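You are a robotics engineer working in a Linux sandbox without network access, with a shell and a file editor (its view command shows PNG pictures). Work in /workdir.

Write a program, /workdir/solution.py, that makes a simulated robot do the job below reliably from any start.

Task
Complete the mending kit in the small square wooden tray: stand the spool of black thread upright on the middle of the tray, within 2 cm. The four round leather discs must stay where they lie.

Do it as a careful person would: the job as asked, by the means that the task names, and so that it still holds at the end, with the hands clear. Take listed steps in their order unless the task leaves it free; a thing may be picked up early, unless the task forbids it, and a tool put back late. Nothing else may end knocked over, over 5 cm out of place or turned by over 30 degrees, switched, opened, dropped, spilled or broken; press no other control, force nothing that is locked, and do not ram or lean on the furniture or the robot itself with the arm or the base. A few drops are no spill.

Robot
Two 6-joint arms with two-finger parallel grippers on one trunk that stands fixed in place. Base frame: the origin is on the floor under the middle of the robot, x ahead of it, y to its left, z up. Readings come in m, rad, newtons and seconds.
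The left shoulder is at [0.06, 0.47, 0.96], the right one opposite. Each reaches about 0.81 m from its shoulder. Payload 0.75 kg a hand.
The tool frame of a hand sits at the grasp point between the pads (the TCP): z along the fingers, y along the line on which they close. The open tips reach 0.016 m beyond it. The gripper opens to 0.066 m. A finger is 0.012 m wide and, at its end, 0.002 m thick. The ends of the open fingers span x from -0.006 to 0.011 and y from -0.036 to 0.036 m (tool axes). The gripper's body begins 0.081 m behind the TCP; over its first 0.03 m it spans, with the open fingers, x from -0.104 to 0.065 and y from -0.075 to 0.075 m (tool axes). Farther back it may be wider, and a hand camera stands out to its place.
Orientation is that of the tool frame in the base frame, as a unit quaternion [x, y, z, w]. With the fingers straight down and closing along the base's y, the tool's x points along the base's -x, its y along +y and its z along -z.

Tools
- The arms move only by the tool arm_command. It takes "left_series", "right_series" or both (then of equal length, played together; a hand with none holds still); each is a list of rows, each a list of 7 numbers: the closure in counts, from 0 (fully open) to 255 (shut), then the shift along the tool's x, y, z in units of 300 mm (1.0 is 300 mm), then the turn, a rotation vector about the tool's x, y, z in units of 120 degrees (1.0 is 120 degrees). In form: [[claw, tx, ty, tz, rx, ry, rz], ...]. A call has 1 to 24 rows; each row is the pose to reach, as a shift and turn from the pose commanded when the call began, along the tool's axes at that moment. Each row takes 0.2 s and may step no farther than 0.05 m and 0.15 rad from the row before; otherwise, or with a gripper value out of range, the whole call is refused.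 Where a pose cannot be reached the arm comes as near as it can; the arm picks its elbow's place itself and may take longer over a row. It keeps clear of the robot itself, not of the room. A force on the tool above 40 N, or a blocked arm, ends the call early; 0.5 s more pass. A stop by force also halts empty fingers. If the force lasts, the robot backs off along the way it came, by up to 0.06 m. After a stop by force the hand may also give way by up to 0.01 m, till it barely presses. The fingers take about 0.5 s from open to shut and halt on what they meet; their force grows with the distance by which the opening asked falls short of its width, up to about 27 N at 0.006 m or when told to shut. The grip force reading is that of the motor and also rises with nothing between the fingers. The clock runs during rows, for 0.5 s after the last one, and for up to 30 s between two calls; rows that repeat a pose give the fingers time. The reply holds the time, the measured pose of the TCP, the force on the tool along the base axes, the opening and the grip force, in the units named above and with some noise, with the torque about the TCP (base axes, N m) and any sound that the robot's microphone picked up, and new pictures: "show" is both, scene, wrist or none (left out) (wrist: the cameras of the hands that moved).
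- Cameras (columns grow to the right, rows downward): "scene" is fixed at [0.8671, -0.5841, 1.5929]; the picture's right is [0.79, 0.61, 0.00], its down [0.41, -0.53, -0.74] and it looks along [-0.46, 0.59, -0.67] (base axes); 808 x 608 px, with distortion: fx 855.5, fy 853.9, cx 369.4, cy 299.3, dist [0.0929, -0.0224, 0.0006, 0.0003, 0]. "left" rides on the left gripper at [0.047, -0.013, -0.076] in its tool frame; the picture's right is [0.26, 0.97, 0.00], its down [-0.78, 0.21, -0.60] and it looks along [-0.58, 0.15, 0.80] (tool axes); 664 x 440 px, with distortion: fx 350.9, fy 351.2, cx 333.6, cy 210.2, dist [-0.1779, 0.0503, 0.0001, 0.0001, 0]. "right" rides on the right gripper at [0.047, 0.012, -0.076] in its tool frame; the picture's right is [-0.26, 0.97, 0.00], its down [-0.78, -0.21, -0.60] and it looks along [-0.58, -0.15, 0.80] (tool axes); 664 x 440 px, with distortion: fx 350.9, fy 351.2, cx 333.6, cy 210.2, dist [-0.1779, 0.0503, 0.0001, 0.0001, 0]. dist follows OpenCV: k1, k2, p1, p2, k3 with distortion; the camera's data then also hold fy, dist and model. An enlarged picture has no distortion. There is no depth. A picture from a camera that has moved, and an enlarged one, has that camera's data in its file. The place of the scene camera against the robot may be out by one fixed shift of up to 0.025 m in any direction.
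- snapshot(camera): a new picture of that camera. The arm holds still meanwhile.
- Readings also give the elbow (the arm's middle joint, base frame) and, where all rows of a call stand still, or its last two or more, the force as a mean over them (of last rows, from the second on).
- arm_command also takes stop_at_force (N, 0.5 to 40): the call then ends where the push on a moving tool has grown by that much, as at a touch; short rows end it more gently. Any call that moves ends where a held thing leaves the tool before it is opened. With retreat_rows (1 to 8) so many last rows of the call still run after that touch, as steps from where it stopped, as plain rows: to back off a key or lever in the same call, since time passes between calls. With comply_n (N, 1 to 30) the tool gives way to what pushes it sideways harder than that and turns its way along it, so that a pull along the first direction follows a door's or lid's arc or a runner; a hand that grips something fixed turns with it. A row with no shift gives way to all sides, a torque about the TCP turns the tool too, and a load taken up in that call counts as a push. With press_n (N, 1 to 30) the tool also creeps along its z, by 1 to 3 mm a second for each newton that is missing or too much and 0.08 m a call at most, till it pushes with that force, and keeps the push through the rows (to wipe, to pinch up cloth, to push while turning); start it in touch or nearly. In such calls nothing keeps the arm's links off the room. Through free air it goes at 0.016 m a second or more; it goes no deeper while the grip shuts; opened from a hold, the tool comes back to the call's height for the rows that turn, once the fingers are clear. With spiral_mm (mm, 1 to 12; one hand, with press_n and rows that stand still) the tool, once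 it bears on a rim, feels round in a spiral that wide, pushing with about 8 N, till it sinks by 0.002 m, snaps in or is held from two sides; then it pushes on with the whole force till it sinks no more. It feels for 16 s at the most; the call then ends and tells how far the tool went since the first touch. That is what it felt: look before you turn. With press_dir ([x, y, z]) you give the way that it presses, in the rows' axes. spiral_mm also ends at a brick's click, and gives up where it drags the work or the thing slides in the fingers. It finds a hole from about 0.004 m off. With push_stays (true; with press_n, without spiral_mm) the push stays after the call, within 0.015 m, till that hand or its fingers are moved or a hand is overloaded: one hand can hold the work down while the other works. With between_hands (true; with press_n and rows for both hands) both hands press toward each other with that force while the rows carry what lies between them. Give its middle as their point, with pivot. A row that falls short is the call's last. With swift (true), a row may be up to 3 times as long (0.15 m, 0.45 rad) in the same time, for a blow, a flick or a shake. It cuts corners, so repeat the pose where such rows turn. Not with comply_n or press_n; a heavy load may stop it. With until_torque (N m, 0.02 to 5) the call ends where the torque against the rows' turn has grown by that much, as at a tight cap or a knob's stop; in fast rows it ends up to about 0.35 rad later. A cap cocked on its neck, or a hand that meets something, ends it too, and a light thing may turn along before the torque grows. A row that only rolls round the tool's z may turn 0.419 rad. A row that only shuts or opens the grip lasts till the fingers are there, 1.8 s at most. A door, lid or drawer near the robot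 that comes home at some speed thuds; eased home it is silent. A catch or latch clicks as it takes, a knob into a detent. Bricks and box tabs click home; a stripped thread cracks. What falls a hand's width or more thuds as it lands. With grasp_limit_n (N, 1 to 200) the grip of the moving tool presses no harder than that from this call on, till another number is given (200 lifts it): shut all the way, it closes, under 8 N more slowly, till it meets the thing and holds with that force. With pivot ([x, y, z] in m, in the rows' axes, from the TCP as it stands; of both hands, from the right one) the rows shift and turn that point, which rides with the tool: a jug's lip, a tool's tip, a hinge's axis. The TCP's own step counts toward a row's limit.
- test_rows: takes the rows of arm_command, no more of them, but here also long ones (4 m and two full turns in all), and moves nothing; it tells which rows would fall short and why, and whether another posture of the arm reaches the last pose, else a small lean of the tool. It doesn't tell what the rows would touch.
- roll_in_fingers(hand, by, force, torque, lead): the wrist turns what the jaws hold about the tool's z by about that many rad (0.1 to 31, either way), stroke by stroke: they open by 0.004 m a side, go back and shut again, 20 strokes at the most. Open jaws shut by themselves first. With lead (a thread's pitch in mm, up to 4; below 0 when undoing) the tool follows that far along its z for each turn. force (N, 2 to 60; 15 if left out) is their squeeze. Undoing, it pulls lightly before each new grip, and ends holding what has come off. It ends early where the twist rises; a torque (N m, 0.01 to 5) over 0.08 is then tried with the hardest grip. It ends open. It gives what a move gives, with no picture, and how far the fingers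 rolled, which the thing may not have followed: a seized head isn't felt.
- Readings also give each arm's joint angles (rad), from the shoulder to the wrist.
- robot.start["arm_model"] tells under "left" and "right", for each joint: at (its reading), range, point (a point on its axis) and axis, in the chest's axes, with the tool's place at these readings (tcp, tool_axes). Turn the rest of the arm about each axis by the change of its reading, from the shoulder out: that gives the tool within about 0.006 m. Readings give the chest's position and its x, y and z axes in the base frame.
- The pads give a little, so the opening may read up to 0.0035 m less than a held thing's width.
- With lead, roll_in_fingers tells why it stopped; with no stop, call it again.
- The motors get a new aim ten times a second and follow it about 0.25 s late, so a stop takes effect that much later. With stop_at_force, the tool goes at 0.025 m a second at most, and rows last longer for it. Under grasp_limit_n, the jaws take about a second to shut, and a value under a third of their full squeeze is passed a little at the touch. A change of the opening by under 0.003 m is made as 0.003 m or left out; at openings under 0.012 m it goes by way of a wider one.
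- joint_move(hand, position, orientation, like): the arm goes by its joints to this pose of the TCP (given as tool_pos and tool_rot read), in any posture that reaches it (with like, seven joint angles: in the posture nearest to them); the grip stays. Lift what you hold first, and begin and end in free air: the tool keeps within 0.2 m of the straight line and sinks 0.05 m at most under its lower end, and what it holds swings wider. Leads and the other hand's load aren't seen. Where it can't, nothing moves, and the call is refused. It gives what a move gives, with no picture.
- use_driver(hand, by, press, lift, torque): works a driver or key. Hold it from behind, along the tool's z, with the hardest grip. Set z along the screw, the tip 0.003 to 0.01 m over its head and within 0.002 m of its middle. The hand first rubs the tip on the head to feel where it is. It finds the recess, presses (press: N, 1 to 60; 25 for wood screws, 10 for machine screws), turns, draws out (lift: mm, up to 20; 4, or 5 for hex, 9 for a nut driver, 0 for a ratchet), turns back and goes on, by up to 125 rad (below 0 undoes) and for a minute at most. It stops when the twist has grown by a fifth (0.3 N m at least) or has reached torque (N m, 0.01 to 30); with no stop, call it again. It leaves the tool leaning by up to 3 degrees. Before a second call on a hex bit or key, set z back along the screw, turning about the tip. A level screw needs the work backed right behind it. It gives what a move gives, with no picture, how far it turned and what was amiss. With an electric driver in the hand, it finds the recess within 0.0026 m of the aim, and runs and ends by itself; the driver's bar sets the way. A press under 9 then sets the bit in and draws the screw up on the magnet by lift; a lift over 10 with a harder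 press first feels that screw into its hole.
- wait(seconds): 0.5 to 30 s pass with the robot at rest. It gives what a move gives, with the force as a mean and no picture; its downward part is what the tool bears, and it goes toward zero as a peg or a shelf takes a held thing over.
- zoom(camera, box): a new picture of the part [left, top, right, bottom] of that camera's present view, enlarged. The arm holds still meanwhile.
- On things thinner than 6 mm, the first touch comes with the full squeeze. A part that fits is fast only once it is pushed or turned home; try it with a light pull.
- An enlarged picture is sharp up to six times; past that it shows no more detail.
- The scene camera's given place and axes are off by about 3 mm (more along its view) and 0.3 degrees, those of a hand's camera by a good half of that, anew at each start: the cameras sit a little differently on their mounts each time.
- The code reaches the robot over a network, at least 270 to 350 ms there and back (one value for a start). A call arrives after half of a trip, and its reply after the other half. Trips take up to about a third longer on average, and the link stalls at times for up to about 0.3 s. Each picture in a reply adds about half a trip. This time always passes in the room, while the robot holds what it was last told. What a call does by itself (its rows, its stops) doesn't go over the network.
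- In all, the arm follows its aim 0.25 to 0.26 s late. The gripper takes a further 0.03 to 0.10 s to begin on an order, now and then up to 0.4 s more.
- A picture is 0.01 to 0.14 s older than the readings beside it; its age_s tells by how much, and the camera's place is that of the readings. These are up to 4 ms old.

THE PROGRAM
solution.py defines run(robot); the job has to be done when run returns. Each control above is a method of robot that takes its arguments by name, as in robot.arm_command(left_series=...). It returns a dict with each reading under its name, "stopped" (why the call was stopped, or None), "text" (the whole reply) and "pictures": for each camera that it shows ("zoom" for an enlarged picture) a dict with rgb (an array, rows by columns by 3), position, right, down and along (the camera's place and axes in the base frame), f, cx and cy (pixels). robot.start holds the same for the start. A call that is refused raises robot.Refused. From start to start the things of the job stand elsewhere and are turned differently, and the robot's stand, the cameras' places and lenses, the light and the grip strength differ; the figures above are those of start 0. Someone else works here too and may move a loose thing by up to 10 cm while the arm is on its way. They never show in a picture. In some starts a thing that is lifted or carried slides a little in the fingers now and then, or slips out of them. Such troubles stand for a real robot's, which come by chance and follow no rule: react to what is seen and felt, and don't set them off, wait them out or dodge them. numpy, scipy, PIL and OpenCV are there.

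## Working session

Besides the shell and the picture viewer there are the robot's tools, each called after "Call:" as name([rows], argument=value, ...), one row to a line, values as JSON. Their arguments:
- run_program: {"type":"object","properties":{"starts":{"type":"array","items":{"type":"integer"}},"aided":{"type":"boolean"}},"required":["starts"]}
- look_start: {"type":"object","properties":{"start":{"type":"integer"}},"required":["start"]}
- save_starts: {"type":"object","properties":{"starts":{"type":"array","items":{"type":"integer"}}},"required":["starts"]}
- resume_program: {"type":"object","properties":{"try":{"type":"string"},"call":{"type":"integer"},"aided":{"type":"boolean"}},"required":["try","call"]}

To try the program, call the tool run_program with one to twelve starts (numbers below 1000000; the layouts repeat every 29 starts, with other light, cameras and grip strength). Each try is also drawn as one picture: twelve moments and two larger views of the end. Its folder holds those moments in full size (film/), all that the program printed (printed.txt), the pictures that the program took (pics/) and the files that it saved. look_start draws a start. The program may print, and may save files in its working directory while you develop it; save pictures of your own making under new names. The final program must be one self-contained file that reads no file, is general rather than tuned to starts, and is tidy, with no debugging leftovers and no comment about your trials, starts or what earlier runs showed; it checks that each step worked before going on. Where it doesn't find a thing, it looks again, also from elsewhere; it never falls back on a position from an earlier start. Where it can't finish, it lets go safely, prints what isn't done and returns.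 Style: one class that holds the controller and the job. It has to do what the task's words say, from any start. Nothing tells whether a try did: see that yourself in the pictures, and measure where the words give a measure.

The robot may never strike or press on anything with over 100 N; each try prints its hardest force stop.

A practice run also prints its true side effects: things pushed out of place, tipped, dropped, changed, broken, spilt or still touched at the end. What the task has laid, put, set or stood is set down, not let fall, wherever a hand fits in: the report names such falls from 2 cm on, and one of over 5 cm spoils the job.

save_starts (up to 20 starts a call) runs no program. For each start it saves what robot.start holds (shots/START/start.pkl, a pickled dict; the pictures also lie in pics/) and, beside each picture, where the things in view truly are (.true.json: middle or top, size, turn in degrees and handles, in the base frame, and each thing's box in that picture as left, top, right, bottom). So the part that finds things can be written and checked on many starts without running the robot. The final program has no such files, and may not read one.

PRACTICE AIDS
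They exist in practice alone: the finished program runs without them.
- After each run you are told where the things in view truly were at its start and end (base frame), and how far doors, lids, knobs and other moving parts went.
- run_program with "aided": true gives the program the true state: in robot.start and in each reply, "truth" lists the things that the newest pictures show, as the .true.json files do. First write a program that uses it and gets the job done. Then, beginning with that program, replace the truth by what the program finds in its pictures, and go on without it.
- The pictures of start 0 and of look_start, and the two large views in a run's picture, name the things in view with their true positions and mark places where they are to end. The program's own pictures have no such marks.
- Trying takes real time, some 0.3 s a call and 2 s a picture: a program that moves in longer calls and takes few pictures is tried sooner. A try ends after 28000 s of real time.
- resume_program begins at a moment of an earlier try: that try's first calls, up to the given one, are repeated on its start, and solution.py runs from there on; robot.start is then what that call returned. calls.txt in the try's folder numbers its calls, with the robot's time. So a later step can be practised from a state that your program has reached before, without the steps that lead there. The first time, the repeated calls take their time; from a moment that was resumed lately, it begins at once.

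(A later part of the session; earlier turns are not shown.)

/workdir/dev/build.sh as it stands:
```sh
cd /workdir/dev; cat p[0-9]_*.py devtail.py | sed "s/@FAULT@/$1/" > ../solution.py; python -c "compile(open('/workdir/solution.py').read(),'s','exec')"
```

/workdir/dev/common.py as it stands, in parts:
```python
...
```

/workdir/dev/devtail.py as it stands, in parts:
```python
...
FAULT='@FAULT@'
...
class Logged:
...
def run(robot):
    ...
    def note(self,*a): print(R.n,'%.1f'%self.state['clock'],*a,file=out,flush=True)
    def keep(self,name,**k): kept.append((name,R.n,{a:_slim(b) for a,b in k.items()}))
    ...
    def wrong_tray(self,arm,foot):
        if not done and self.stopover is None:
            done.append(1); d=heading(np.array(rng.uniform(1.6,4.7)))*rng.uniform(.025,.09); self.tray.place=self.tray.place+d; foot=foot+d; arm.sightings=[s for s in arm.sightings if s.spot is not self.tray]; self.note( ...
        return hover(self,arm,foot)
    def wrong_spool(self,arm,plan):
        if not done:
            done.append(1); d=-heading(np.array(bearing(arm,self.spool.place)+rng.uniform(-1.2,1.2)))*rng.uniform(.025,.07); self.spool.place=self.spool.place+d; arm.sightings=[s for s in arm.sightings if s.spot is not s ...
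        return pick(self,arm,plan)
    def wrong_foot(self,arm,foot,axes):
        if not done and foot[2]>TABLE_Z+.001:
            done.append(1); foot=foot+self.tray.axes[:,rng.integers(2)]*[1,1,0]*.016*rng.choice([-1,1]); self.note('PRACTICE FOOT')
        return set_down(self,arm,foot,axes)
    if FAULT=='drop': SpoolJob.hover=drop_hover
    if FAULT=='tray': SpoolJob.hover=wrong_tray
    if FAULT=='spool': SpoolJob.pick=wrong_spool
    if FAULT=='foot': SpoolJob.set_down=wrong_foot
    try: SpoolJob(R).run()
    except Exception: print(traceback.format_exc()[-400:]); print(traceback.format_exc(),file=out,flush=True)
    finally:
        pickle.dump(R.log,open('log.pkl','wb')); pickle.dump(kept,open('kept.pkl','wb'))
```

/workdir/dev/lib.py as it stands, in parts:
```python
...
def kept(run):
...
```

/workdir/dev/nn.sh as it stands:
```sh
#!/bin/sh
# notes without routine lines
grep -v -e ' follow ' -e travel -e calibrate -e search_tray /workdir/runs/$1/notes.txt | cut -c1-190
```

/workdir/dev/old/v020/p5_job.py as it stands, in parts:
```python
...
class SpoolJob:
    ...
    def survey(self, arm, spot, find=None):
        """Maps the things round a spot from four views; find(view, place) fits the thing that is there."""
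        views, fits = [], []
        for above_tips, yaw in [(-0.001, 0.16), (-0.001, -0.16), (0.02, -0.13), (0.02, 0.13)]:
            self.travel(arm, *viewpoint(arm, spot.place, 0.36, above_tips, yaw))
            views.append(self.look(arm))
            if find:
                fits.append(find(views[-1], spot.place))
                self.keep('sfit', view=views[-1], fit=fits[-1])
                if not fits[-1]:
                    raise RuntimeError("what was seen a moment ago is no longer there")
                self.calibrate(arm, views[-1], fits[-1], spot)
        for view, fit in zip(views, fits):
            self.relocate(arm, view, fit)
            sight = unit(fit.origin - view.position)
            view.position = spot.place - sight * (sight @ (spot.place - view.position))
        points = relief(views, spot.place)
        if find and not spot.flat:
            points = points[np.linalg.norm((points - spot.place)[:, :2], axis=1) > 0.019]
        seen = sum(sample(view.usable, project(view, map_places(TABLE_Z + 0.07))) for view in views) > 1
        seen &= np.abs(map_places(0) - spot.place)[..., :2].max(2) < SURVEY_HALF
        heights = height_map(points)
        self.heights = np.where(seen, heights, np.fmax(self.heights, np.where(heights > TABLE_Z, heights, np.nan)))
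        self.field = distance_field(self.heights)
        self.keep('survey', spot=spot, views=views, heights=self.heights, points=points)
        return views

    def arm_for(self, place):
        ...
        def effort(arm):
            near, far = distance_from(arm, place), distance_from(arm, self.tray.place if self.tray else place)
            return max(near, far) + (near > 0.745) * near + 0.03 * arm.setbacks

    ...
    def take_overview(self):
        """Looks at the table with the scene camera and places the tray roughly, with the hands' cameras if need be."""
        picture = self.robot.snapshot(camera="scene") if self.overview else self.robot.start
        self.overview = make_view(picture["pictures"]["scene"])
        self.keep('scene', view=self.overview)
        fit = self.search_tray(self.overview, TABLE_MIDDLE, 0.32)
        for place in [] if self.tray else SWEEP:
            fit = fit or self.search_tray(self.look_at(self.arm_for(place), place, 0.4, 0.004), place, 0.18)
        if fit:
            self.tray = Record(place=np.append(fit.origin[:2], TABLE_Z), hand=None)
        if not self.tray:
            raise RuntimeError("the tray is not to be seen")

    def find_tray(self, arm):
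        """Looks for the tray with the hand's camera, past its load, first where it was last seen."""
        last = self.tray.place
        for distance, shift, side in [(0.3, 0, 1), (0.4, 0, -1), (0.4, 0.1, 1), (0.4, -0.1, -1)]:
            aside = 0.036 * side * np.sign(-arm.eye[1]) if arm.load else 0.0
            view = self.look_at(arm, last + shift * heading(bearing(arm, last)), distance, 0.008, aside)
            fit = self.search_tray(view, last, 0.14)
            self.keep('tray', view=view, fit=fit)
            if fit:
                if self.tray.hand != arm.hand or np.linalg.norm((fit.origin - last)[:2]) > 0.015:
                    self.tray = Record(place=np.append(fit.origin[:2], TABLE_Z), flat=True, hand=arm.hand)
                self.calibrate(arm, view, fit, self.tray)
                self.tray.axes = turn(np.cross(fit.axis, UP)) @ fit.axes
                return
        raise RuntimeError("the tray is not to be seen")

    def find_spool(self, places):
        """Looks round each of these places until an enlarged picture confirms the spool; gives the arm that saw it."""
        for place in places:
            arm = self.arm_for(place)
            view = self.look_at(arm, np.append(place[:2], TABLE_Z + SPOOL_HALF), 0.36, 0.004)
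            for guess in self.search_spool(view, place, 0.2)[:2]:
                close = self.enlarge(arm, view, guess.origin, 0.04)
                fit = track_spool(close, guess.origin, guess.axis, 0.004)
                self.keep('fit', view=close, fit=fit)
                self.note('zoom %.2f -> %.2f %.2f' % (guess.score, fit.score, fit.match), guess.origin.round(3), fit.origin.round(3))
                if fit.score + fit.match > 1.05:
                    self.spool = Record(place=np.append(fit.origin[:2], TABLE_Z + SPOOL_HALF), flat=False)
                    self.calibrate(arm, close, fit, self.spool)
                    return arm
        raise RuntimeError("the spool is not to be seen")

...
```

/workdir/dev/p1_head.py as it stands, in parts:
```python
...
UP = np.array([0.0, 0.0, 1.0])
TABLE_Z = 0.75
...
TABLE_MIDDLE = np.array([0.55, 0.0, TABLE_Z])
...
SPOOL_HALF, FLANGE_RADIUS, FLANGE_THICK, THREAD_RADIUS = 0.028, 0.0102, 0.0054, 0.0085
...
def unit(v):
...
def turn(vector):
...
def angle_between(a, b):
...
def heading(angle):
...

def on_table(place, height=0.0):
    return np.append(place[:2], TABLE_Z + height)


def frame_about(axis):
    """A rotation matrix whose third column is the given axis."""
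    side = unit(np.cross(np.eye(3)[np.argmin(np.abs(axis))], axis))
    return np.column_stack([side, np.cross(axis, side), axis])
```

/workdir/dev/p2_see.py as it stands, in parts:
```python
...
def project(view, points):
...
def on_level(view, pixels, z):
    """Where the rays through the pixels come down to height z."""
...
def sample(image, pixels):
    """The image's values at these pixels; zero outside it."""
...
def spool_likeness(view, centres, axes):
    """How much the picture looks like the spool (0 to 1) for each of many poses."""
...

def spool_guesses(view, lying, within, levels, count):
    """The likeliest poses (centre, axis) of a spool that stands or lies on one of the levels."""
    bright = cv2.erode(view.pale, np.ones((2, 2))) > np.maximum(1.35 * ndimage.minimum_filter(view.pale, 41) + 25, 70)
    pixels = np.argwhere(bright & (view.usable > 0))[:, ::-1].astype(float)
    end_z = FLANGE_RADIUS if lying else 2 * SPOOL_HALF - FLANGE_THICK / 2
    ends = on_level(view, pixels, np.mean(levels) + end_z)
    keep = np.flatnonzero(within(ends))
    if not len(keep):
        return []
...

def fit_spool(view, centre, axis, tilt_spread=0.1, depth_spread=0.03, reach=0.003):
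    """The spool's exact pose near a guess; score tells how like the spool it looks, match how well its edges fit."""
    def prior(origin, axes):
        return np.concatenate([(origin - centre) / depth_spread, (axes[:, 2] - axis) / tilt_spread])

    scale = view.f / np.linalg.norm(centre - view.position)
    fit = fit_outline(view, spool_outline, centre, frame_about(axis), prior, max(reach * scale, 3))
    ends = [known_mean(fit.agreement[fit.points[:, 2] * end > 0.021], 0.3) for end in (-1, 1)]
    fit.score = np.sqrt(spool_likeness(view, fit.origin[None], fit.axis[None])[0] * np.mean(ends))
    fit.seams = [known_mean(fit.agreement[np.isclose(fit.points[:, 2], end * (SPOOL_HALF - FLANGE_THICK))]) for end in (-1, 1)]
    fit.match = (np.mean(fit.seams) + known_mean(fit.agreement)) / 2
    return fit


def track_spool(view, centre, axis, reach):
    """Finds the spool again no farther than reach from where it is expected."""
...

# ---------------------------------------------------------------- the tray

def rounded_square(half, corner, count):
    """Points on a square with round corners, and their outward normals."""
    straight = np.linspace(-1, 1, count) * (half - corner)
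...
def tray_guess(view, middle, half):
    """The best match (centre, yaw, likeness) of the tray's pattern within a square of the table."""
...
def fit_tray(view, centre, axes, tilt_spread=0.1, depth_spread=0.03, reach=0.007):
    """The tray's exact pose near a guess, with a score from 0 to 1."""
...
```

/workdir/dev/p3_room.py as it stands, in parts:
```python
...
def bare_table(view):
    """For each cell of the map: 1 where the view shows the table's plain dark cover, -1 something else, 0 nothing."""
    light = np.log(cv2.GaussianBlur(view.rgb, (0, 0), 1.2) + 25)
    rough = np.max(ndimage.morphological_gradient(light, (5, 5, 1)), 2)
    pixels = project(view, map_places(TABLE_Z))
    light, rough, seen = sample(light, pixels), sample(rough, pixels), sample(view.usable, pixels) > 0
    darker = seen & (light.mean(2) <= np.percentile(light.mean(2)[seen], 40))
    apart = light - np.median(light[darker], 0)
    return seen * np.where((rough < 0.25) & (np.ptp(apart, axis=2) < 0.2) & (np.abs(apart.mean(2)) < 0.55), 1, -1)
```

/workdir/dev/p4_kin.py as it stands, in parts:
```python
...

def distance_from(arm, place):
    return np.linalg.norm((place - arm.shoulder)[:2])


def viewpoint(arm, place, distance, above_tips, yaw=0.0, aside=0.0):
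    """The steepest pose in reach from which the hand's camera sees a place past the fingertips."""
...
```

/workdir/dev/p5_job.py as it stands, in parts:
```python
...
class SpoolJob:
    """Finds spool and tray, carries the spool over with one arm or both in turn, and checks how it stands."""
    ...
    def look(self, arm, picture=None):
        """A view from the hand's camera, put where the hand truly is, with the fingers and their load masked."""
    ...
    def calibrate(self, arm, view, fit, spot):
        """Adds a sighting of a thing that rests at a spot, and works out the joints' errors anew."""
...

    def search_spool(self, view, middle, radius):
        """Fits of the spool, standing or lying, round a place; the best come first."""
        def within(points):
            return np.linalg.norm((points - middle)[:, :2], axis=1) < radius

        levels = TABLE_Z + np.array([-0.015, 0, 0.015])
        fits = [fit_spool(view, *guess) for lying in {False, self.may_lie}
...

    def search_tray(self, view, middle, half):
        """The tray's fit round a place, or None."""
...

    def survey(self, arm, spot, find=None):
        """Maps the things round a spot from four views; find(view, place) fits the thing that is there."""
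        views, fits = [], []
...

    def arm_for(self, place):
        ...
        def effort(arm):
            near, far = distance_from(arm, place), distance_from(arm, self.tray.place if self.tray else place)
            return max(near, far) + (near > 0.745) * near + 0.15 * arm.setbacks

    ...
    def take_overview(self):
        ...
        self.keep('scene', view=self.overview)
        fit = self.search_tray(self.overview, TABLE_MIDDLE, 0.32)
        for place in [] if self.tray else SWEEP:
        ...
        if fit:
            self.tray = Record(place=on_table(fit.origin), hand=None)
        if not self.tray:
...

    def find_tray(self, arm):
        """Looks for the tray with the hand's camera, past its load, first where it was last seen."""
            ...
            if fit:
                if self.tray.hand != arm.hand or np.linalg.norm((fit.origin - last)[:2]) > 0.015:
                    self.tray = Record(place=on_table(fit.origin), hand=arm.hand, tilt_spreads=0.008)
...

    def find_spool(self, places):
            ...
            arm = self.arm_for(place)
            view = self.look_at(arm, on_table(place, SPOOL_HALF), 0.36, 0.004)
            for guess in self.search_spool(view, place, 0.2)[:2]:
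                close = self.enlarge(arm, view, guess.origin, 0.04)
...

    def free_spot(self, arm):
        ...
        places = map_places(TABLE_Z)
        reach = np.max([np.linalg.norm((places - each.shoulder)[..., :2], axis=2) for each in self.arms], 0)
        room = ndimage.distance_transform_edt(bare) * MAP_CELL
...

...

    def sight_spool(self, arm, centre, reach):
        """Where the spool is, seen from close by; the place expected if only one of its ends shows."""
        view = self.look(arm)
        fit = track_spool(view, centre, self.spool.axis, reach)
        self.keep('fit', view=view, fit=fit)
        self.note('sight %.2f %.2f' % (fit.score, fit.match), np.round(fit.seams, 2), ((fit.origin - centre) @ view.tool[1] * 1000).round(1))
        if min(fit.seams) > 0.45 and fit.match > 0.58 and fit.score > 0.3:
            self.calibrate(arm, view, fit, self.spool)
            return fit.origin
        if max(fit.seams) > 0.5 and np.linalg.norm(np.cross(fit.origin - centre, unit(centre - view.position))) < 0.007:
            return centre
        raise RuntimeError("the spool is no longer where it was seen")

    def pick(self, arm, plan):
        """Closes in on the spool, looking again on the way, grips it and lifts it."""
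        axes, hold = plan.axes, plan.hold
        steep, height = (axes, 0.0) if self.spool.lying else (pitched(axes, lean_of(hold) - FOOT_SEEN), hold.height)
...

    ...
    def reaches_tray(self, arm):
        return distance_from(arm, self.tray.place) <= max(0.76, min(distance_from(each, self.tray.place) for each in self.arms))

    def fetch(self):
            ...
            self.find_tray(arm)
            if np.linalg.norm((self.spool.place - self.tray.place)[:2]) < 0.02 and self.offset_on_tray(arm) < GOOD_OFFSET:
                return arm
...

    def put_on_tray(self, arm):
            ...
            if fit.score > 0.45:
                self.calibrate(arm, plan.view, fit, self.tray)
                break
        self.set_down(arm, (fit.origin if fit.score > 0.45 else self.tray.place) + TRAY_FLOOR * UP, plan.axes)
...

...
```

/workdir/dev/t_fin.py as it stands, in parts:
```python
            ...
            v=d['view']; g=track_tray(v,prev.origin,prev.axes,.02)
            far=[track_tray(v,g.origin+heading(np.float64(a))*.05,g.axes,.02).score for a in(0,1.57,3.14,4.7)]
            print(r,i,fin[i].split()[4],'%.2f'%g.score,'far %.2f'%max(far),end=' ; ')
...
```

View /workdir/dev/m.png

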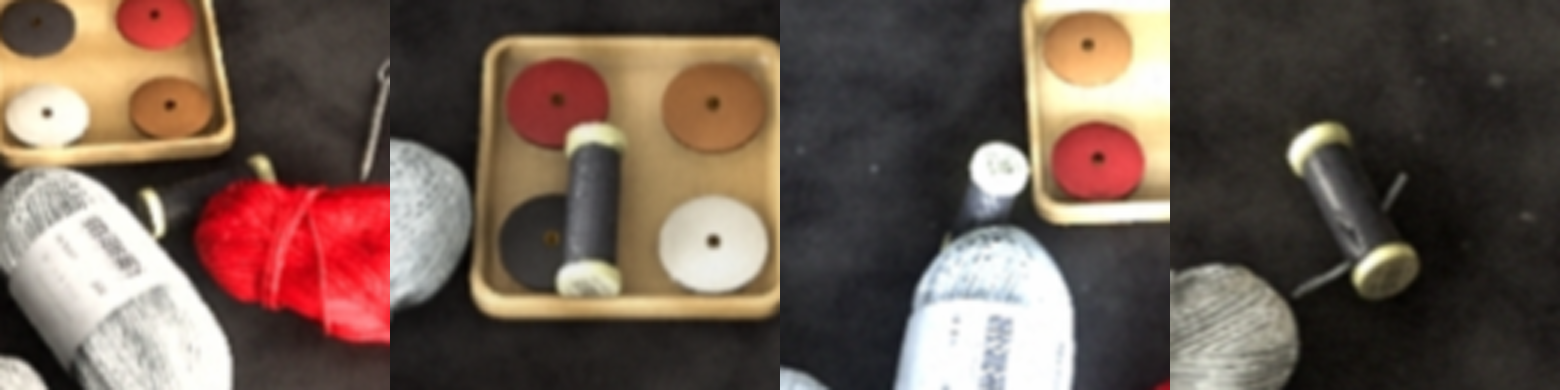

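```bash
cd /workdir/dev; mkdir -p old/lying; cp p*.py old/lying/; cp old/v020/p*.py .
python - <<'E'
def sub(f,pairs):
    s=open(f).read()
    for a,b in pairs:
        assert s.count(a)==1,(f,a,s.count(a))
        s=s.replace(a,b)
    open(f,'w').write(s)
sub('p1_head.py',[('''def frame_about(axis):''','''def on_table(place, height=0.0):
    return np.append(place[:2], TABLE_Z + height)


def apart(a, b):
    """The distance between places, as seen from above."""
    return np.linalg.norm((a - b)[..., :2], axis=-1)


def frame_about(axis):''')])
s=open('p2_see.py').read()
a=s.index('def spool_guesses'); b=s.index('def fit_spool')
s=s[:a]+'''def spool_guesses(view, middle, radius, count):
    """The likeliest centres of a standing spool round a place: pale spots with something dark beneath them."""
    cap = SPOOL_HALF - FLANGE_THICK / 2
    bright = cv2.erode(view.pale, np.ones((2, 2))) > np.maximum(1.35 * ndimage.minimum_filter(view.pale, 41) + 25, 70)
    pixels = np.argwhere(bright & (view.usable > 0))[:, ::-1].astype(float)
    caps = on_level(view, pixels, TABLE_Z + SPOOL_HALF + cap)
    near = np.flatnonzero(apart(caps, middle) < radius)
    if not len(near):
        return []
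    pixels = pixels[near[np.unique(np.round(caps[near, :2] / 0.0013) @ [1e4, 1], return_index=True)[1]]]
    caps = np.concatenate([on_level(view, pixels, TABLE_Z + SPOOL_HALF + cap + dz) for dz in (-0.015, 0, 0.015)])
    fronts = caps - cap * UP + unit((view.position - caps) * [1, 1, 0]) * THREAD_RADIUS
    thread = np.max([sample(view.pale, project(view, fronts + dz * UP)) for dz in (-0.012, 0, 0.012)], 0)
    centres = caps[thread < 0.85 * sample(view.pale, project(view, caps))] - cap * UP
    if not len(centres):
        return []
    likeness, guesses = spool_likeness(view, centres, np.tile(UP, (len(centres), 1))), []
    sights = centres - view.position
    while len(guesses) < count and likeness.max() > 0.3:
        best = np.argmax(likeness)
        guesses.append(centres[best])
        likeness[angle_between(sights, sights[best]) < 0.008 / np.linalg.norm(sights[best])] = 0
    return guesses


'''+s[b:]
open('p2_see.py','w').write(s)
sub('p2_see.py',[('''

# ---------------------------------------------------------------- the tray
''','''

def search_spool(view, middle, radius):
    """Fits of a standing spool round a place; the best come first."""
    fits = [fit_spool(view, centre, UP) for centre in spool_guesses(view, middle, radius, 4)]
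    return sorted((fit for fit in fits if fit.score > 0.45), key=lambda fit: -fit.score)


# ---------------------------------------------------------------- the tray
''')])
s=open('p2_see.py').read().rstrip('\n')+'''


def search_tray(view, middle, half):
    """The tray's fit within a square round a place, or None."""
    centre, axes, likeness = tray_guess(view, middle, half)
    fit = fit_tray(view, centre, axes)
    fit = fit_tray(view, fit.origin, fit.axes, reach=0.003)
    return fit if likeness > 0.45 and fit.score > 0.5 else None


'''
open('p2_see.py','w').write(s)
s=open('p5_job.py').read()
a=s.index('    def search_spool'); b=s.index('    def survey')
s=s[:a]+s[b:]
s=s.replace('self.search_spool','search_spool').replace('self.search_tray','search_tray')
open('p5_job.py','w').write(s)
sub('p5_job.py',[
('0.03 * arm.setbacks','0.15 * arm.setbacks'),
('np.append(fit.origin[:2], TABLE_Z), hand=None','on_table(fit.origin), hand=None'),
('np.append(fit.origin[:2], TABLE_Z), flat=True','on_table(fit.origin), flat=True'),
('np.append(place[:2], TABLE_Z + SPOOL_HALF), 0.36','on_table(place, SPOOL_HALF), 0.36'),
('np.append(fit.origin[:2], TABLE_Z + SPOOL_HALF), flat=False','on_table(fit.origin, SPOOL_HALF), flat=False'),
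('np.linalg.norm((points - spot.place)[:, :2], axis=1) > 0.019','apart(points, spot.place) > 0.019'),
('np.linalg.norm((fit.origin - last)[:2]) > 0.015','apart(fit.origin, last) > 0.015'),
('np.linalg.norm((places - each.shoulder)[..., :2], axis=2)','apart(places, each.shoulder)'),
('np.linalg.norm((self.spool.place - self.tray.place)[:2]) < 0.02','apart(self.spool.place, self.tray.place) < 0.02'),
('near, far = distance_from(arm, place), distance_from(arm, self.tray.place if self.tray else place)','near, far = apart(arm.shoulder, place), apart(arm.shoulder, self.tray.place if self.tray else place)'),
('''        return distance_from(arm, self.tray.place) <= max(0.76, min(distance_from(each, self.tray.place) for each in self.arms))''',
'''        nearest = min(apart(each.shoulder, self.tray.place) for each in self.arms)
        return apart(arm.shoulder, self.tray.place) <= max(0.76, nearest)'''),
])
sub('p4_kin.py',[('''def distance_from(arm, place):
    return np.linalg.norm((place - arm.shoulder)[:2])


''','')])
sub('p3_room.py',[('''    apart = light - np.median(light[darker], 0)
    return seen * np.where((rough < 0.25) & (np.ptp(apart, axis=2) < 0.2) & (np.abs(apart.mean(2)) < 0.55), 1, -1)''',
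'''    tint = light - np.median(light[darker], 0)
    return seen * np.where((rough < 0.25) & (np.ptp(tint, axis=2) < 0.2) & (np.abs(tint.mean(2)) < 0.55), 1, -1)''')])
E
cat > t_same.py <<'E'
from lib import *
import importlib.util
spec=importlib.util.spec_from_file_location('o','old/v020/solution.py'); o=importlib.util.module_from_spec(spec); spec.loader.exec_module(o)
worst=0;n=0
for r in ('020_start8133','020_start8120','020_start8125'):
    for name,i,d in kept(r):
        if name in('scene','sfit'):
            v=d['view']; m=TABLE_MIDDLE; rad=.4 if name=='scene' else .2
            a=o.SpoolJob.search_spool(None,v,m,rad); b=search_spool(v,m,rad); n+=1
            assert len(a)==len(b),(r,i)
            for x,y in zip(a,b): worst=max(worst,np.abs(x.origin-y.origin).max())
print(n,worst)
E
python t_same.py; sh build.sh tray
```

```text
32 0
```

Call:
run_program(starts=[0,8,9,14,2], aided=true)

```text
start 0: the program ran to its end; ended at 110 s after 57 calls; force stops 0; side effects: none; picture: runs/022_start0/film.png
truly, at the start (base frame, m): thread spool middle [0.605, -0.057, 0.778], turned 150.0 degrees; wooden tray top [0.422, 0.036, 0.754], turned -137.0 degrees; leather disc middle [0.424, 0.074, 0.756], turned -137.0 degrees; leather disc middle [0.384, 0.037, 0.756], turned -137.0 degrees; wooden tray middle [0.422, 0.036, 0.756], turned -137.0 degrees; leather disc middle [0.46, 0.035, 0.756], turned -137.0 degrees; leather disc middle [0.421, -0.002, 0.756], turned -137.0 degrees; wool needle middle [0.533, 0.088, 0.751], turned 113.0 degrees; banded yarn skein middle [0.507, -0.075, 0.774]; yarn skein middle [0.574, 0.005, 0.77]
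truly, at the end (base frame, m): thread spool middle [0.423, 0.039, 0.782], turned -177.0 degrees; wooden tray top [0.422, 0.036, 0.754], turned -137.0 degrees; yarn end middle [0.445, -0.18, 0.751]
Done: the spool stands 3 mm from the middle of the tray.

start 8: the program ran to its end; ended at 112 s after 59 calls; force stops 0; side effects: none; picture: runs/022_start8/film.png
truly, at the start (base frame, m): thread spool middle [0.64, -0.112, 0.778], turned -145.0 degrees; wooden tray top [0.42, -0.014, 0.754], turned 81.0 degrees; yarn end middle [0.481, -0.215, 0.751]; leather disc middle [0.398, 0.017, 0.756], turned 81.0 degrees; leather disc middle [0.389, -0.037, 0.756], turned 81.0 degrees; leather disc middle [0.442, -0.045, 0.756], turned 81.0 degrees; banded yarn skein middle [0.542, -0.111, 0.774]; wooden tray middle [0.42, -0.014, 0.756], turned 81.0 degrees; part-used yarn skein middle [0.571, -0.187, 0.769]; leather disc middle [0.451, 0.008, 0.756], turned 81.0 degrees; sewing needle middle [0.66, -0.185, 0.842], turned 175.0 degrees; sewing needle middle [0.671, -0.2, 0.845], turned 175.0 degrees; yarn tangle middle [0.635, -0.157, 0.762]; wool needle middle [0.569, 0.053, 0.751], turned 113.0 degrees; pincushion middle [0.685, -0.186, 0.816], turned 175.0 degrees; thread end middle [0.695, -0.187, 0.835]
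truly, at the end (base frame, m): thread spool middle [0.42, -0.013, 0.782], turned -98.0 degrees; wooden tray top [0.42, -0.014, 0.754], turned 81.0 degrees; yarn end middle [0.481, -0.215, 0.751]
Done: the spool stands 1 mm from the middle of the tray.

start 9: the program ran to its end; ended at 87 s after 45 calls; force stops 0; side effects: none; picture: runs/022_start9/film.png
truly, at the start (base frame, m): thread spool middle [0.576, -0.216, 0.778], turned -126.0 degrees; wooden tray top [0.469, 0.069, 0.754], turned -88.0 degrees; leather disc middle [0.441, 0.095, 0.756], turned -88.0 degrees; leather disc middle [0.443, 0.041, 0.756], turned -88.0 degrees; wooden tray middle [0.469, 0.069, 0.756], turned -88.0 degrees; leather disc middle [0.495, 0.097, 0.756], turned -88.0 degrees; leather disc middle [0.497, 0.043, 0.756], turned -88.0 degrees; sewing needle middle [0.633, -0.216, 0.845], turned 130.0 degrees; yarn end middle [0.488, -0.092, 0.751]; sewing needle middle [0.635, -0.197, 0.842], turned 130.0 degrees; steel pin middle [0.643, -0.226, 0.845], turned 130.0 degrees; steel pin middle [0.646, -0.229, 0.845], turned 130.0 degrees; steel pin middle [0.649, -0.224, 0.842], turned 130.0 degrees; part-used yarn skein middle [0.572, -0.136, 0.769]; steel pin middle [0.651, -0.23, 0.84], turned 130.0 degrees; thread end middle [0.659, -0.224, 0.835]
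truly, at the end (base frame, m): thread spool middle [0.473, 0.073, 0.782], turned -111.0 degrees; wooden tray top [0.469, 0.069, 0.754], turned -88.0 degrees; satin band middle [0.572, -0.471, 0.77], its own corners [[0.561, -0.415, 0.789], [0.557, -0.508, 0.789], [0.587, -0.517, 0.75], [0.58, -0.429, 0.789]], 26% lying open; satin band middle [0.602, -0.452, 0.77], its own corners [[0.587, -0.409, 0.75], [0.589, -0.488, 0.789], [0.621, -0.493, 0.789], [0.618, -0.417, 0.789]], 29% lying open; masked display head middle [0.716, -0.562, 0.91], turned -90.0 degrees; clear lid middle [0.578, -0.304, 0.752], turned 85.0 degrees; clear box middle [0.655, -0.35, 0.79], turned 96.0 degrees
Done: the spool stands 5 mm from the middle of the tray.

start 14: the program ran to its end; ended at 118 s after 61 calls; force stops 0; side effects: none; picture: runs/022_start14/film.png
truly, at the start (base frame, m): thread spool middle [0.653, -0.123, 0.778], turned 134.0 degrees; wooden tray top [0.432, -0.023, 0.754], turned -70.0 degrees; yarn end middle [0.481, -0.215, 0.751]; leather disc middle [0.416, -0.058, 0.756], turned -70.0 degrees; banded yarn skein middle [0.542, -0.111, 0.774]; leather disc middle [0.397, -0.007, 0.756], turned -70.0 degrees; part-used yarn skein middle [0.571, -0.187, 0.769]; leather disc middle [0.467, -0.039, 0.756], turned -70.0 degrees; leather disc middle [0.448, 0.011, 0.756], turned -70.0 degrees; wooden tray middle [0.432, -0.023, 0.756], turned -70.0 degrees; sewing needle middle [0.66, -0.185, 0.842], turned 175.0 degrees; sewing needle middle [0.671, -0.2, 0.845], turned 175.0 degrees; steel pin middle [0.685, -0.2, 0.845], turned 175.0 degrees; steel pin middle [0.69, -0.2, 0.845], turned 175.0 degrees; yarn tangle middle [0.635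, -0.157, 0.762]; wool needle middle [0.569, 0.053, 0.751], turned 113.0 degrees
truly, at the end (base frame, m): thread spool middle [0.433, -0.02, 0.782], turned 97.0 degrees; wooden tray top [0.432, -0.023, 0.754], turned -70.0 degrees; yarn end middle [0.481, -0.215, 0.751]
Done: the spool stands 3 mm from the middle of the tray.

start 2: the program ran to its end; ended at 87 s after 46 calls; force stops 0; side effects: none; picture: runs/022_start2/film.png
truly, at the start (base frame, m): thread spool middle [0.634, 0.082, 0.778], turned -130.0 degrees; wooden tray top [0.456, -0.067, 0.754], turned 123.0 degrees; leather disc middle [0.419, -0.059, 0.756], turned 123.0 degrees; leather disc middle [0.448, -0.104, 0.756], turned 123.0 degrees; wooden tray middle [0.456, -0.067, 0.756], turned 123.0 degrees; leather disc middle [0.464, -0.03, 0.756], turned 123.0 degrees; leather disc middle [0.493, -0.075, 0.756], turned 123.0 degrees; yarn end middle [0.551, -0.144, 0.751]; wool needle middle [0.639, 0.124, 0.751], turned 113.0 degrees; banded yarn skein middle [0.613, -0.04, 0.774]; part-used yarn skein middle [0.642, -0.116, 0.769]; yarn skein middle [0.68, 0.04, 0.77]; yarn tangle middle [0.706, -0.086, 0.762]
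truly, at the end (base frame, m): thread spool middle [0.458, -0.068, 0.782], turned -121.0 degrees; wooden tray top [0.456, -0.067, 0.754], turned 123.0 degrees
Done: the spool stands 2 mm from the middle of the tray.
```

```bash
cd /workdir/dev; for s in 0 8 9 14 2; do echo == $s; grep -e PRACTICE -e 'hover tray' -e 'calibrate' /workdir/runs/022_start$s/notes.txt | sed -n '/PRACTICE/,$p' | cut -c1-150; done; grep -n "FAULT=" ../solution.py | head -1
```

```text
== 0
31 54.1 PRACTICE TRAY [-0.0587  0.0168  0.    ]
33 58.8 hover tray 0.24 [21.1 10.   7.4]
35 65.3 calibrate right score 0.74 at [0.4272 0.0359 0.7523] tilt [-0.1  0.5] offset [ 0.  -0.1 -0.1 -1.1 -1.3 -0.6]
45 82.7 hover tray 0.64 [-2.6  0.2  2.3]
45 82.7 calibrate right score 0.64 at [0.4273 0.0374 0.7518] tilt [0.2 0.2] offset [ 0.   0.1 -0.4 -1.1 -1.3 -0.6]
== 8
31 53.5 PRACTICE TRAY [-0.0506  0.0341  0.    ]
34 61.5 hover tray 0.19 [ 16.6  -6.6 -29.3]
36 68.4 calibrate right score 0.53 at [ 0.4173 -0.0089  0.7553] tilt [ 0.5 -0.3] offset [-0.  -0.1 -0.4  1.2 -0.7  1.4]
46 85.7 hover tray 0.75 [-0.4 -1.2  1.4]
46 85.7 calibrate right score 0.75 at [ 0.4215 -0.0088  0.7513] tilt [-0.8  0.7] offset [ 0.   0.  -0.7  1.2 -0.6  1.7]
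== 9
31 54.5 PRACTICE TRAY [-0.0252 -0.0297  0.    ]
33 59.2 hover tray 0.82 [22.3 25.7  5.3]
33 59.2 calibrate right score 0.82 at [0.4767 0.0739 0.7546] tilt [0.5 0.5] offset [ 0.   0.3 -0.5  1.1 -3.7 -0.7]
== 14
32 54.8 PRACTICE TRAY [-0.0219 -0.0699  0.    ]
34 60.0 hover tray 0.14 [ 2.1 12.3  0.2]
39 73.2 calibrate right score 0.84 at [ 0.4519 -0.0321  0.7519] tilt [-0.2  0. ] offset [ 0.   0.  -0.2 -3.4 -2.8 -3.8]
49 90.8 hover tray 0.64 [-0.4  0.2  3.7]
49 90.8 calibrate right score 0.64 at [ 0.4512 -0.0306  0.7511] tilt [-0.3 -0.3] offset [ 0.   0.2 -0.1 -3.3 -3.1 -4.2]
== 2
31 53.8 PRACTICE TRAY [-0.0277  0.0069  0.    ]
33 58.0 hover tray 0.62 [23.3 -6.5  2.2]
33 58.0 calibrate left score 0.62 at [ 0.4583 -0.0639  0.7517] tilt [-0.1  0. ] offset [-0.  -0.2 -0.2  0.4 -1.6  3.6]
1226:FAULT='tray'
```

```bash
cd /workdir/dev; python - <<'E'
def sub(f,pairs):
    s=open(f).read()
    for a,b in pairs:
        assert s.count(a)==1,(f,a,s.count(a))
        s=s.replace(a,b)
    open(f,'w').write(s)
sub('p5_job.py',[
('''                if self.tray.hand != arm.hand or apart(fit.origin, last) > 0.015:
                    self.tray = Record(place=on_table(fit.origin), flat=True, hand=arm.hand)
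                self.calibrate(arm, view, fit, self.tray)
                self.tray.axes = turn(np.cross(fit.axis, UP)) @ fit.axes
                return
''','''                return self.locate_tray(arm, view, fit)
'''),
('''    def find_tray(self, arm):''','''    def locate_tray(self, arm, view, fit):
        """Takes in a sighting of the tray; far from the last one, it means that the tray has been moved."""
        if self.tray.hand != arm.hand or apart(fit.origin, self.tray.place) > 0.015:
            self.tray = Record(place=on_table(fit.origin), flat=True, hand=arm.hand)
        self.calibrate(arm, view, fit, self.tray)
        self.tray.axes = turn(np.cross(fit.axis, UP)) @ fit.axes

    def find_tray(self, arm):'''),
('''                self.calibrate(arm, plan.view, fit, self.tray)
''','''                self.locate_tray(arm, plan.view, fit)
'''),
])
sub('devtail.py',[('''; arm.sightings=[s for s in arm.sightings if s.spot is not self.tray]''',''),
("self.tray.place=self.tray.place+d;","self.tray=Record(**{**vars(self.tray),'place':self.tray.place+d});"),
('''    if FAULT=='foot': SpoolJob.set_down=wrong_foot
''','''    if FAULT=='foot': SpoolJob.set_down=wrong_foot
    if FAULT=='mix':
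        if robot.start['left_tool_pos'][0]*1e4%2<1: SpoolJob.set_down=wrong_foot
        else: SpoolJob.pick=wrong_spool
''')])
E
sh build.sh foot
```

```text
(no output)
```

Call:
run_program(starts=[0,8,2,10], aided=true)

```text
start 0: the program ran to its end; ended at 171 s after 93 calls; force stops 0; side effects: none; picture: runs/023_start0/film.png
truly, at the start (base frame, m): thread spool middle [0.605, -0.057, 0.778], turned 150.0 degrees; wooden tray top [0.422, 0.036, 0.754], turned -137.0 degrees; leather disc middle [0.424, 0.074, 0.756], turned -137.0 degrees; leather disc middle [0.384, 0.037, 0.756], turned -137.0 degrees; wooden tray middle [0.422, 0.036, 0.756], turned -137.0 degrees; leather disc middle [0.46, 0.035, 0.756], turned -137.0 degrees; leather disc middle [0.421, -0.002, 0.756], turned -137.0 degrees; wool needle middle [0.533, 0.088, 0.751], turned 113.0 degrees; banded yarn skein middle [0.507, -0.075, 0.774]; yarn skein middle [0.574, 0.005, 0.77]
truly, at the end (base frame, m): thread spool middle [0.424, 0.035, 0.782], turned 151.0 degrees; wooden tray top [0.422, 0.036, 0.754], turned -137.0 degrees; yarn end middle [0.445, -0.18, 0.751]
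Done: the spool stands 2 mm from the middle of the tray.

start 8: the program ran to its end; ended at 340 s after 186 calls; force stops 0; side effects: none; picture: runs/023_start8/film.png
truly, at the start (base frame, m): thread spool middle [0.64, -0.112, 0.778], turned -145.0 degrees; wooden tray top [0.42, -0.014, 0.754], turned 81.0 degrees; yarn end middle [0.481, -0.215, 0.751]; leather disc middle [0.398, 0.017, 0.756], turned 81.0 degrees; leather disc middle [0.389, -0.037, 0.756], turned 81.0 degrees; leather disc middle [0.442, -0.045, 0.756], turned 81.0 degrees; banded yarn skein middle [0.542, -0.111, 0.774]; wooden tray middle [0.42, -0.014, 0.756], turned 81.0 degrees; part-used yarn skein middle [0.571, -0.187, 0.769]; leather disc middle [0.451, 0.008, 0.756], turned 81.0 degrees; sewing needle middle [0.66, -0.185, 0.842], turned 175.0 degrees; sewing needle middle [0.671, -0.2, 0.845], turned 175.0 degrees; yarn tangle middle [0.635, -0.157, 0.762]; wool needle middle [0.569, 0.053, 0.751], turned 113.0 degrees; pincushion middle [0.685, -0.186, 0.816], turned 175.0 degrees; thread end middle [0.695, -0.187, 0.835]
truly, at the end (base frame, m): thread spool middle [0.422, -0.016, 0.782], turned -43.0 degrees; wooden tray top [0.42, -0.014, 0.754], turned 81.0 degrees; yarn end middle [0.481, -0.215, 0.751]
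Starting over: the spool is no longer where it was seen
Starting over: what was seen a moment ago is no longer there
Starting over: the spool is no longer where it was seen
Done: the spool stands 3 mm from the middle of the tray.

start 2: the program ran to its end; ended at 167 s after 93 calls; force stops 0; side effects: none; picture: runs/023_start2/film.png
truly, at the start (base frame, m): thread spool middle [0.634, 0.082, 0.778], turned -130.0 degrees; wooden tray top [0.456, -0.067, 0.754], turned 123.0 degrees; leather disc middle [0.419, -0.059, 0.756], turned 123.0 degrees; leather disc middle [0.448, -0.104, 0.756], turned 123.0 degrees; wooden tray middle [0.456, -0.067, 0.756], turned 123.0 degrees; leather disc middle [0.464, -0.03, 0.756], turned 123.0 degrees; leather disc middle [0.493, -0.075, 0.756], turned 123.0 degrees; yarn end middle [0.551, -0.144, 0.751]; wool needle middle [0.639, 0.124, 0.751], turned 113.0 degrees; banded yarn skein middle [0.613, -0.04, 0.774]; part-used yarn skein middle [0.642, -0.116, 0.769]; yarn skein middle [0.68, 0.04, 0.77]; yarn tangle middle [0.706, -0.086, 0.762]
truly, at the end (base frame, m): thread spool middle [0.457, -0.065, 0.782], turned -133.0 degrees; wooden tray top [0.456, -0.067, 0.754], turned 123.0 degrees
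Done: the spool stands 2 mm from the middle of the tray.

start 10: the program ran to its end; ended at 115 s after 57 calls; force stops 0; side effects: none; picture: runs/023_start10/film.png
truly, at the start (base frame, m): thread spool middle [0.677, -0.114, 0.778], turned 36.0 degrees; wooden tray top [0.483, -0.032, 0.754], turned 51.0 degrees; leather disc middle [0.445, -0.036, 0.756], turned 51.0 degrees; leather disc middle [0.479, 0.006, 0.756], turned 51.0 degrees; wooden tray middle [0.483, -0.032, 0.756], turned 51.0 degrees; leather disc middle [0.487, -0.07, 0.756], turned 51.0 degrees; leather disc middle [0.521, -0.028, 0.756], turned 51.0 degrees; wool needle middle [0.604, 0.018, 0.751], turned 113.0 degrees; banded yarn skein middle [0.578, -0.146, 0.774]; yarn end middle [0.516, -0.25, 0.751]; yarn skein middle [0.645, -0.066, 0.77]; part-used yarn skein middle [0.606, -0.222, 0.769]; sewing needle middle [0.695, -0.22, 0.842], turned 175.0 degrees
truly, at the end (base frame, m): thread spool middle [0.473, -0.024, 0.783], turned 118.0 degrees; wooden tray top [0.483, -0.032, 0.754], turned 51.0 degrees; yarn end middle [0.516, -0.25, 0.751]
Done: the spool stands 12 mm from the middle of the tray.
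```

```bash
cd /workdir/dev; sh nn.sh 023_start8 | sed -n '/PRACTICE/,$p' | cut -c1-110 | head -40; python shw.py 023_start8 fit 46 186
```

```text
34 61.3 PRACTICE FOOT
36 64.7 load worth 0.44 match 0.53 [10.4  1.  16.9] [-25.5  -0.  -51.3] was [12.2 -0.  17.4] [-33.4  -0.  -46.
38 69.3 foot 0.005 [ 1.2  2.1 -1.4]
39 71.0 foot 0.009000000000000001 [ 1.2  2.1 -2.1]
41 74.0 released [0.2 0.1 0.1]
45 83.6 final tray 0.60 spool 0.66 0.77 [ 5.9 18.5 31.9] 9.7
51 96.5 zoom 0.69 -> 0.60 0.65 [0.431 0.014 0.77 ] [0.427 0.012 0.776]
56 107.4 zoom 0.73 -> 0.64 0.65 [ 0.449 -0.004  0.785] [ 0.45  -0.004  0.783]
60 113.3 final tray 0.69 spool 0.68 0.74 [ 5.1 17.1 32. ] 9.9
76 135.5 plan left lean 10.0 0.017 | gap 0.096 room 0.023 yaw -16 | gap 0.100 room 0.019 yaw -2
79 143.0 sight 0.36 0.45 [0.82 0.13] [ 5.4 -6.6  1.2]
79 143.0 Starting over: the spool is no longer where it was seen ght_elbow: [0.0429, -0.47, 1.2649] left joint
86 158.2 zoom 0.68 -> 0.62 0.65 [0.431 0.015 0.772] [0.428 0.013 0.776]
91 169.1 zoom 0.74 -> 0.64 0.65 [ 0.417 -0.008  0.779] [ 0.418 -0.01   0.774]
95 175.2 final tray 0.69 spool 0.67 0.74 [ 5.6 16.9 32. ] 10.3
97 178.5 Starting over: what was seen a moment ago is no longer there t_elbow: [0.0409, -0.4702, 1.2652] left 
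103 190.8 zoom 0.69 -> 0.61 0.65 [0.432 0.015 0.771] [0.428 0.012 0.777]
108 201.8 zoom 0.73 -> 0.64 0.65 [ 0.412 -0.009  0.78 ] [ 0.415 -0.011  0.774]
112 207.8 final tray 0.67 spool 0.70 0.77 [ 5.9 16.8 32. ] 10.3
128 230.1 plan left lean 10.0 0.017 | gap 0.093 room 0.023 yaw -13 | gap 0.088 room 0.019 yaw -2
131 237.4 sight 0.37 0.44 [0.84 0.1 ] [ 5.  -7.8 -0.7]
131 237.4 Starting over: the spool is no longer where it was seen t_elbow: [0.0431, -0.4701, 1.2649] left join
138 252.4 zoom 0.68 -> 0.61 0.65 [0.432 0.014 0.772] [0.429 0.012 0.777]
143 263.3 zoom 0.75 -> 0.63 0.64 [ 0.418 -0.007  0.78 ] [ 0.421 -0.009  0.774]
147 269.5 final tray 0.68 spool 0.67 0.73 [ 5.5 16.9 32. ] 10.3
163 291.6 plan left lean 10.0 0.017 | gap 0.096 room 0.023 yaw -15 | gap 0.100 room 0.019 yaw -2
166 298.9 sight 0.72 0.73 [0.8  0.75] [ 2.3 -4.8  0.3]
168 302.0 sight 0.69 0.75 [0.76 0.86] [ 0.5 -0.6 -0.4]
169 305.1 miss [-2.1  0.4 -1.1]
170 306.9 grip 0.0151 23.6
170 306.9 lift [0.   0.   0.06]
173 311.7 load worth 0.56 match 0.65 [ 4.9 -0.2 16.5] [-17.4   0.4 -54.6] was [ 5.2  0.  18.7] [ -9.4  -0.  -5
173 311.7 hover tray 0.65 [ 0.1  0.3 -0.5]
175 315.9 load worth 0.62 match 0.66 [ 5.4  1.2 16.4] [-17.5   0.3 -54.6] was [ 4.9 -0.2 16.5] [-17.4   0.4 -5
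177 320.4 foot 0.005 [ 0.5 -0.5 -1.5]
178 322.0 foot 0.009000000000000001 [ 3. -4. -1.]
180 325.1 released [0. 0. 0.]
184 332.3 final tray 0.63 spool 0.65 0.74 [ 1.9 -2.8 32. ] 0.5
```

View /workdir/dev/m.png

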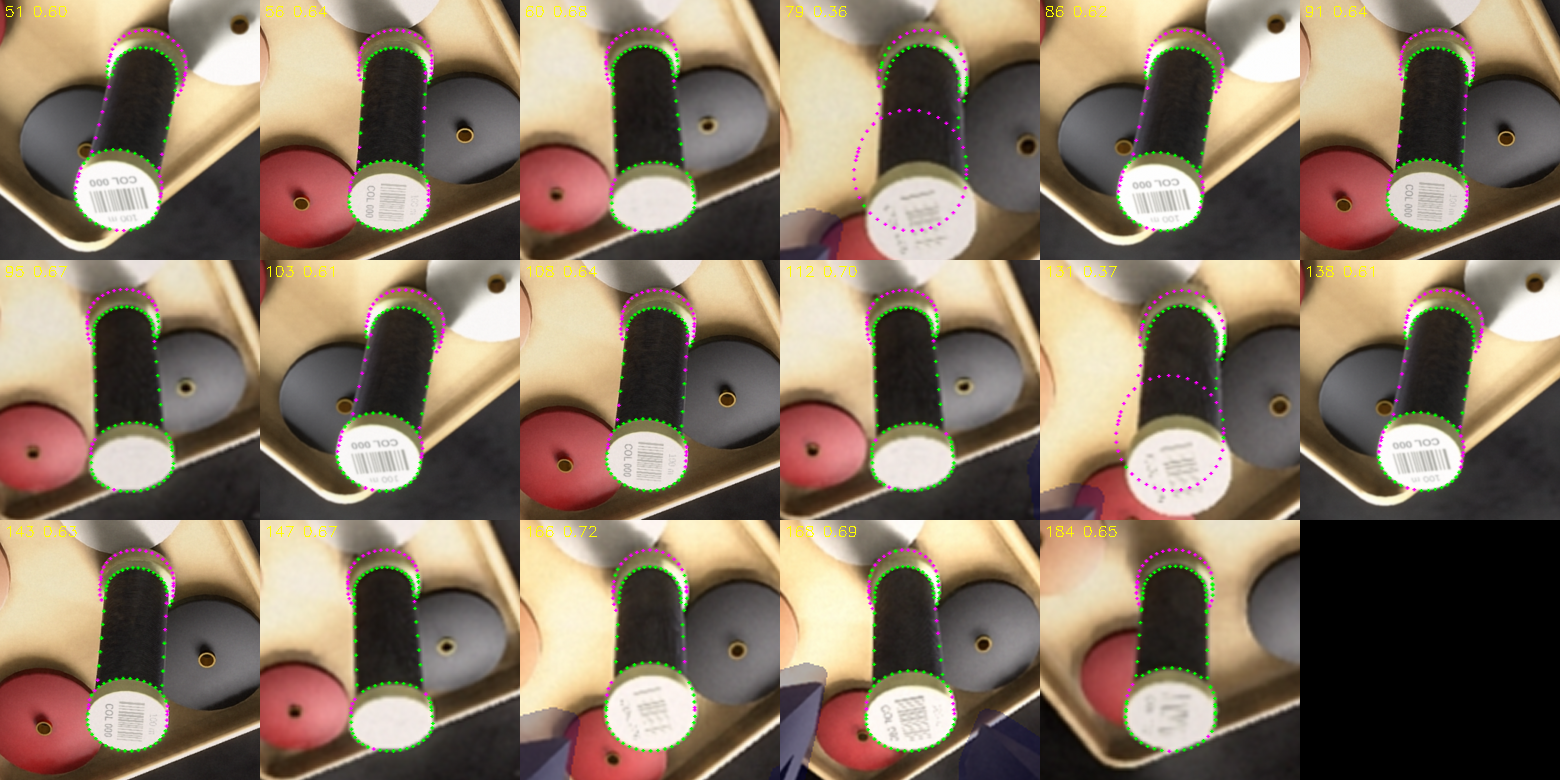

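```bash
cd /workdir/dev; cat > t_tilt.py <<'E'
from lib import *
K=kept('023_start8'); plan=None
for n,i,d in K:
    if n=='plan': plan=d
    if n=='fit' and i in(79,131):
        c=plan['spool']; v=d['view']
        for axis in [UP,*unit(UP+0.15*heading(np.arange(4)*np.pi/2))]:
            f=track_spool(v,c,axis,.016); print(i,axis.round(2),'%.2f %.2f'%(f.score,f.match),np.round(f.seams,2),((f.origin-c)*1000).round(1),np.degrees(f.axis[:2]).round())
        # the same view, with the spool expected where it is not
        for dd in .04*heading(np.arange(4)*np.pi/2):
            fs=[track_spool(v,c+dd,a,.016) for a in [UP,*unit(UP+0.15*heading(np.arange(4)*np.pi/2))]]
            print('   off',dd.round(2),[(round(min(f.seams),2),round(max(f.seams),2),int(1000*np.linalg.norm(np.cross(f.origin-c-dd,unit(c+dd-v.position))))) for f in fs])
E
python t_tilt.py | sed 's/np.float64//g'
```

```text
79 [0. 0. 1.] 0.36 0.45 [0.82 0.13] [-8.   2.4 -2. ] [-1.  2.]
79 [0.15 0.   0.99] 0.74 0.74 [0.81 0.73] [-5.5  0.2 -0.9] [ 8. -6.]
79 [0.   0.15 0.99] 0.39 0.48 [0.34 0.74] [-4.1 -1.1  8.4] [1. 5.]
79 [-0.15  0.    0.99] 0.34 0.44 [0.84 0.08] [-10.6   1.7  -2.7] [-7.  1.]
79 [-0.   -0.15  0.99] 0.49 0.49 [0.82 0.25] [-6.  -1.2 -1.9] [ 6. -9.]
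   off [0.04 0.   0.  ] [(0.0, (0.24), 13), (0.0, (0.26), 15), (0.0, (0.26), 16), (0.0, (0.25), 9), (0.0, (0.24), 14)]
   off [0.   0.04 0.  ] [((0.06), (0.72), 15), ((0.24), (0.78), 14), ((0.25), (0.3), 19), ((0.13), (0.7), 17), (0.0, 0.0, 15)]
   off [-0.04  0.    0.  ] [((0.1), (0.22), 15), (0.0, 0.0, 15), ((0.23), (0.36), 14), ((0.22), (0.27), 16), ((0.15), (0.25), 19)]
   off [-0.   -0.04  0.  ] [((0.15), (0.2), 12), ((0.1), (0.23), 15), ((0.09), (0.25), 15), ((0.38), (0.44), 6), ((0.08), (0.23), 18)]
131 [0. 0. 1.] 0.37 0.44 [0.84 0.1 ] [-9.1  1.5 -0.1] [0. 1.]
131 [0.15 0.   0.99] 0.73 0.73 [0.82 0.74] [-6.8 -0.5 -0.5] [ 8. -6.]
131 [0.   0.15 0.99] 0.28 0.53 [0.41 0.85] [-5.5 -1.3 13.6] [2. 4.]
131 [-0.15  0.    0.99] 0.34 0.45 [0.84 0.11] [-11.9   1.4  -1. ] [-7.  1.]
131 [-0.   -0.15  0.99] 0.74 0.74 [0.82 0.75] [-6.7 -0.6 -0.8] [ 8. -6.]
   off [0.04 0.   0.  ] [(0.0, (0.25), 12), (0.0, (0.27), 14), (0.0, (0.27), 14), ((0.06), (0.25), 9), (0.0, (0.25), 12)]
   off [0.   0.04 0.  ] [((0.06), (0.44), 13), (0.0, (0.39), 14), ((0.18), (0.5), 22), (0.0, 0.0, 15), (0.0, 0.0, 15)]
   off [-0.04  0.    0.  ] [((0.23), (0.38), 11), ((0.14), (0.28), 22), ((0.19), (0.23), 15), ((0.29), (0.35), 14), ((0.16), (0.23), 14)]
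   off [-0.   -0.04  0.  ] [((0.39), (0.44), 5), ((0.12), (0.19), 7), ((0.14), (0.55), 10), ((0.11), (0.21), 20), ((0.11), (0.13), 13)]
```

```bash
cd /workdir/dev; python - <<'E'
s=open('p5_job.py').read()
a=s.index('    def sight_spool'); b=s.index('    def pick')
s=s[:a]+'''    def sight_spool(self, arm, centre, reach):
        """Where the spool is, upright or leaning a little; the place expected if only one of its ends shows."""
        view = self.look(arm)
        for axis in (UP, *unit(UP + 0.15 * heading(np.arange(4) * np.pi / 2))):
            fit = track_spool(view, centre, axis, reach)
            self.keep('fit', view=view, fit=fit)
            self.note('sight %.2f %.2f' % (fit.score, fit.match), np.round(fit.seams, 2), ((fit.origin - centre) @ view.tool[1] * 1000).round(1))
            if min(fit.seams) > 0.45 and fit.match > 0.58 and fit.score > 0.3:
                self.calibrate(arm, view, fit, self.spool)
                return fit.origin
            aside = np.linalg.norm(np.cross(fit.origin - centre, unit(centre - view.position)))
            if axis is UP and max(fit.seams) > 0.5 and aside < 0.007:
                return centre
        raise RuntimeError("the spool is no longer where it was seen")

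'''+s[b:]
open('p5_job.py','w').write(s)
s=open('devtail.py').read()
s=s.replace("self.spool.place=self.spool.place+d; arm.sightings=[s for s in arm.sightings if s.spot is not self.spool]","self.spool=Record(**{**vars(self.spool),'place':self.spool.place+d})")
open('devtail.py','w').write(s)
E
sh build.sh spool
```

```text
(no output)
```

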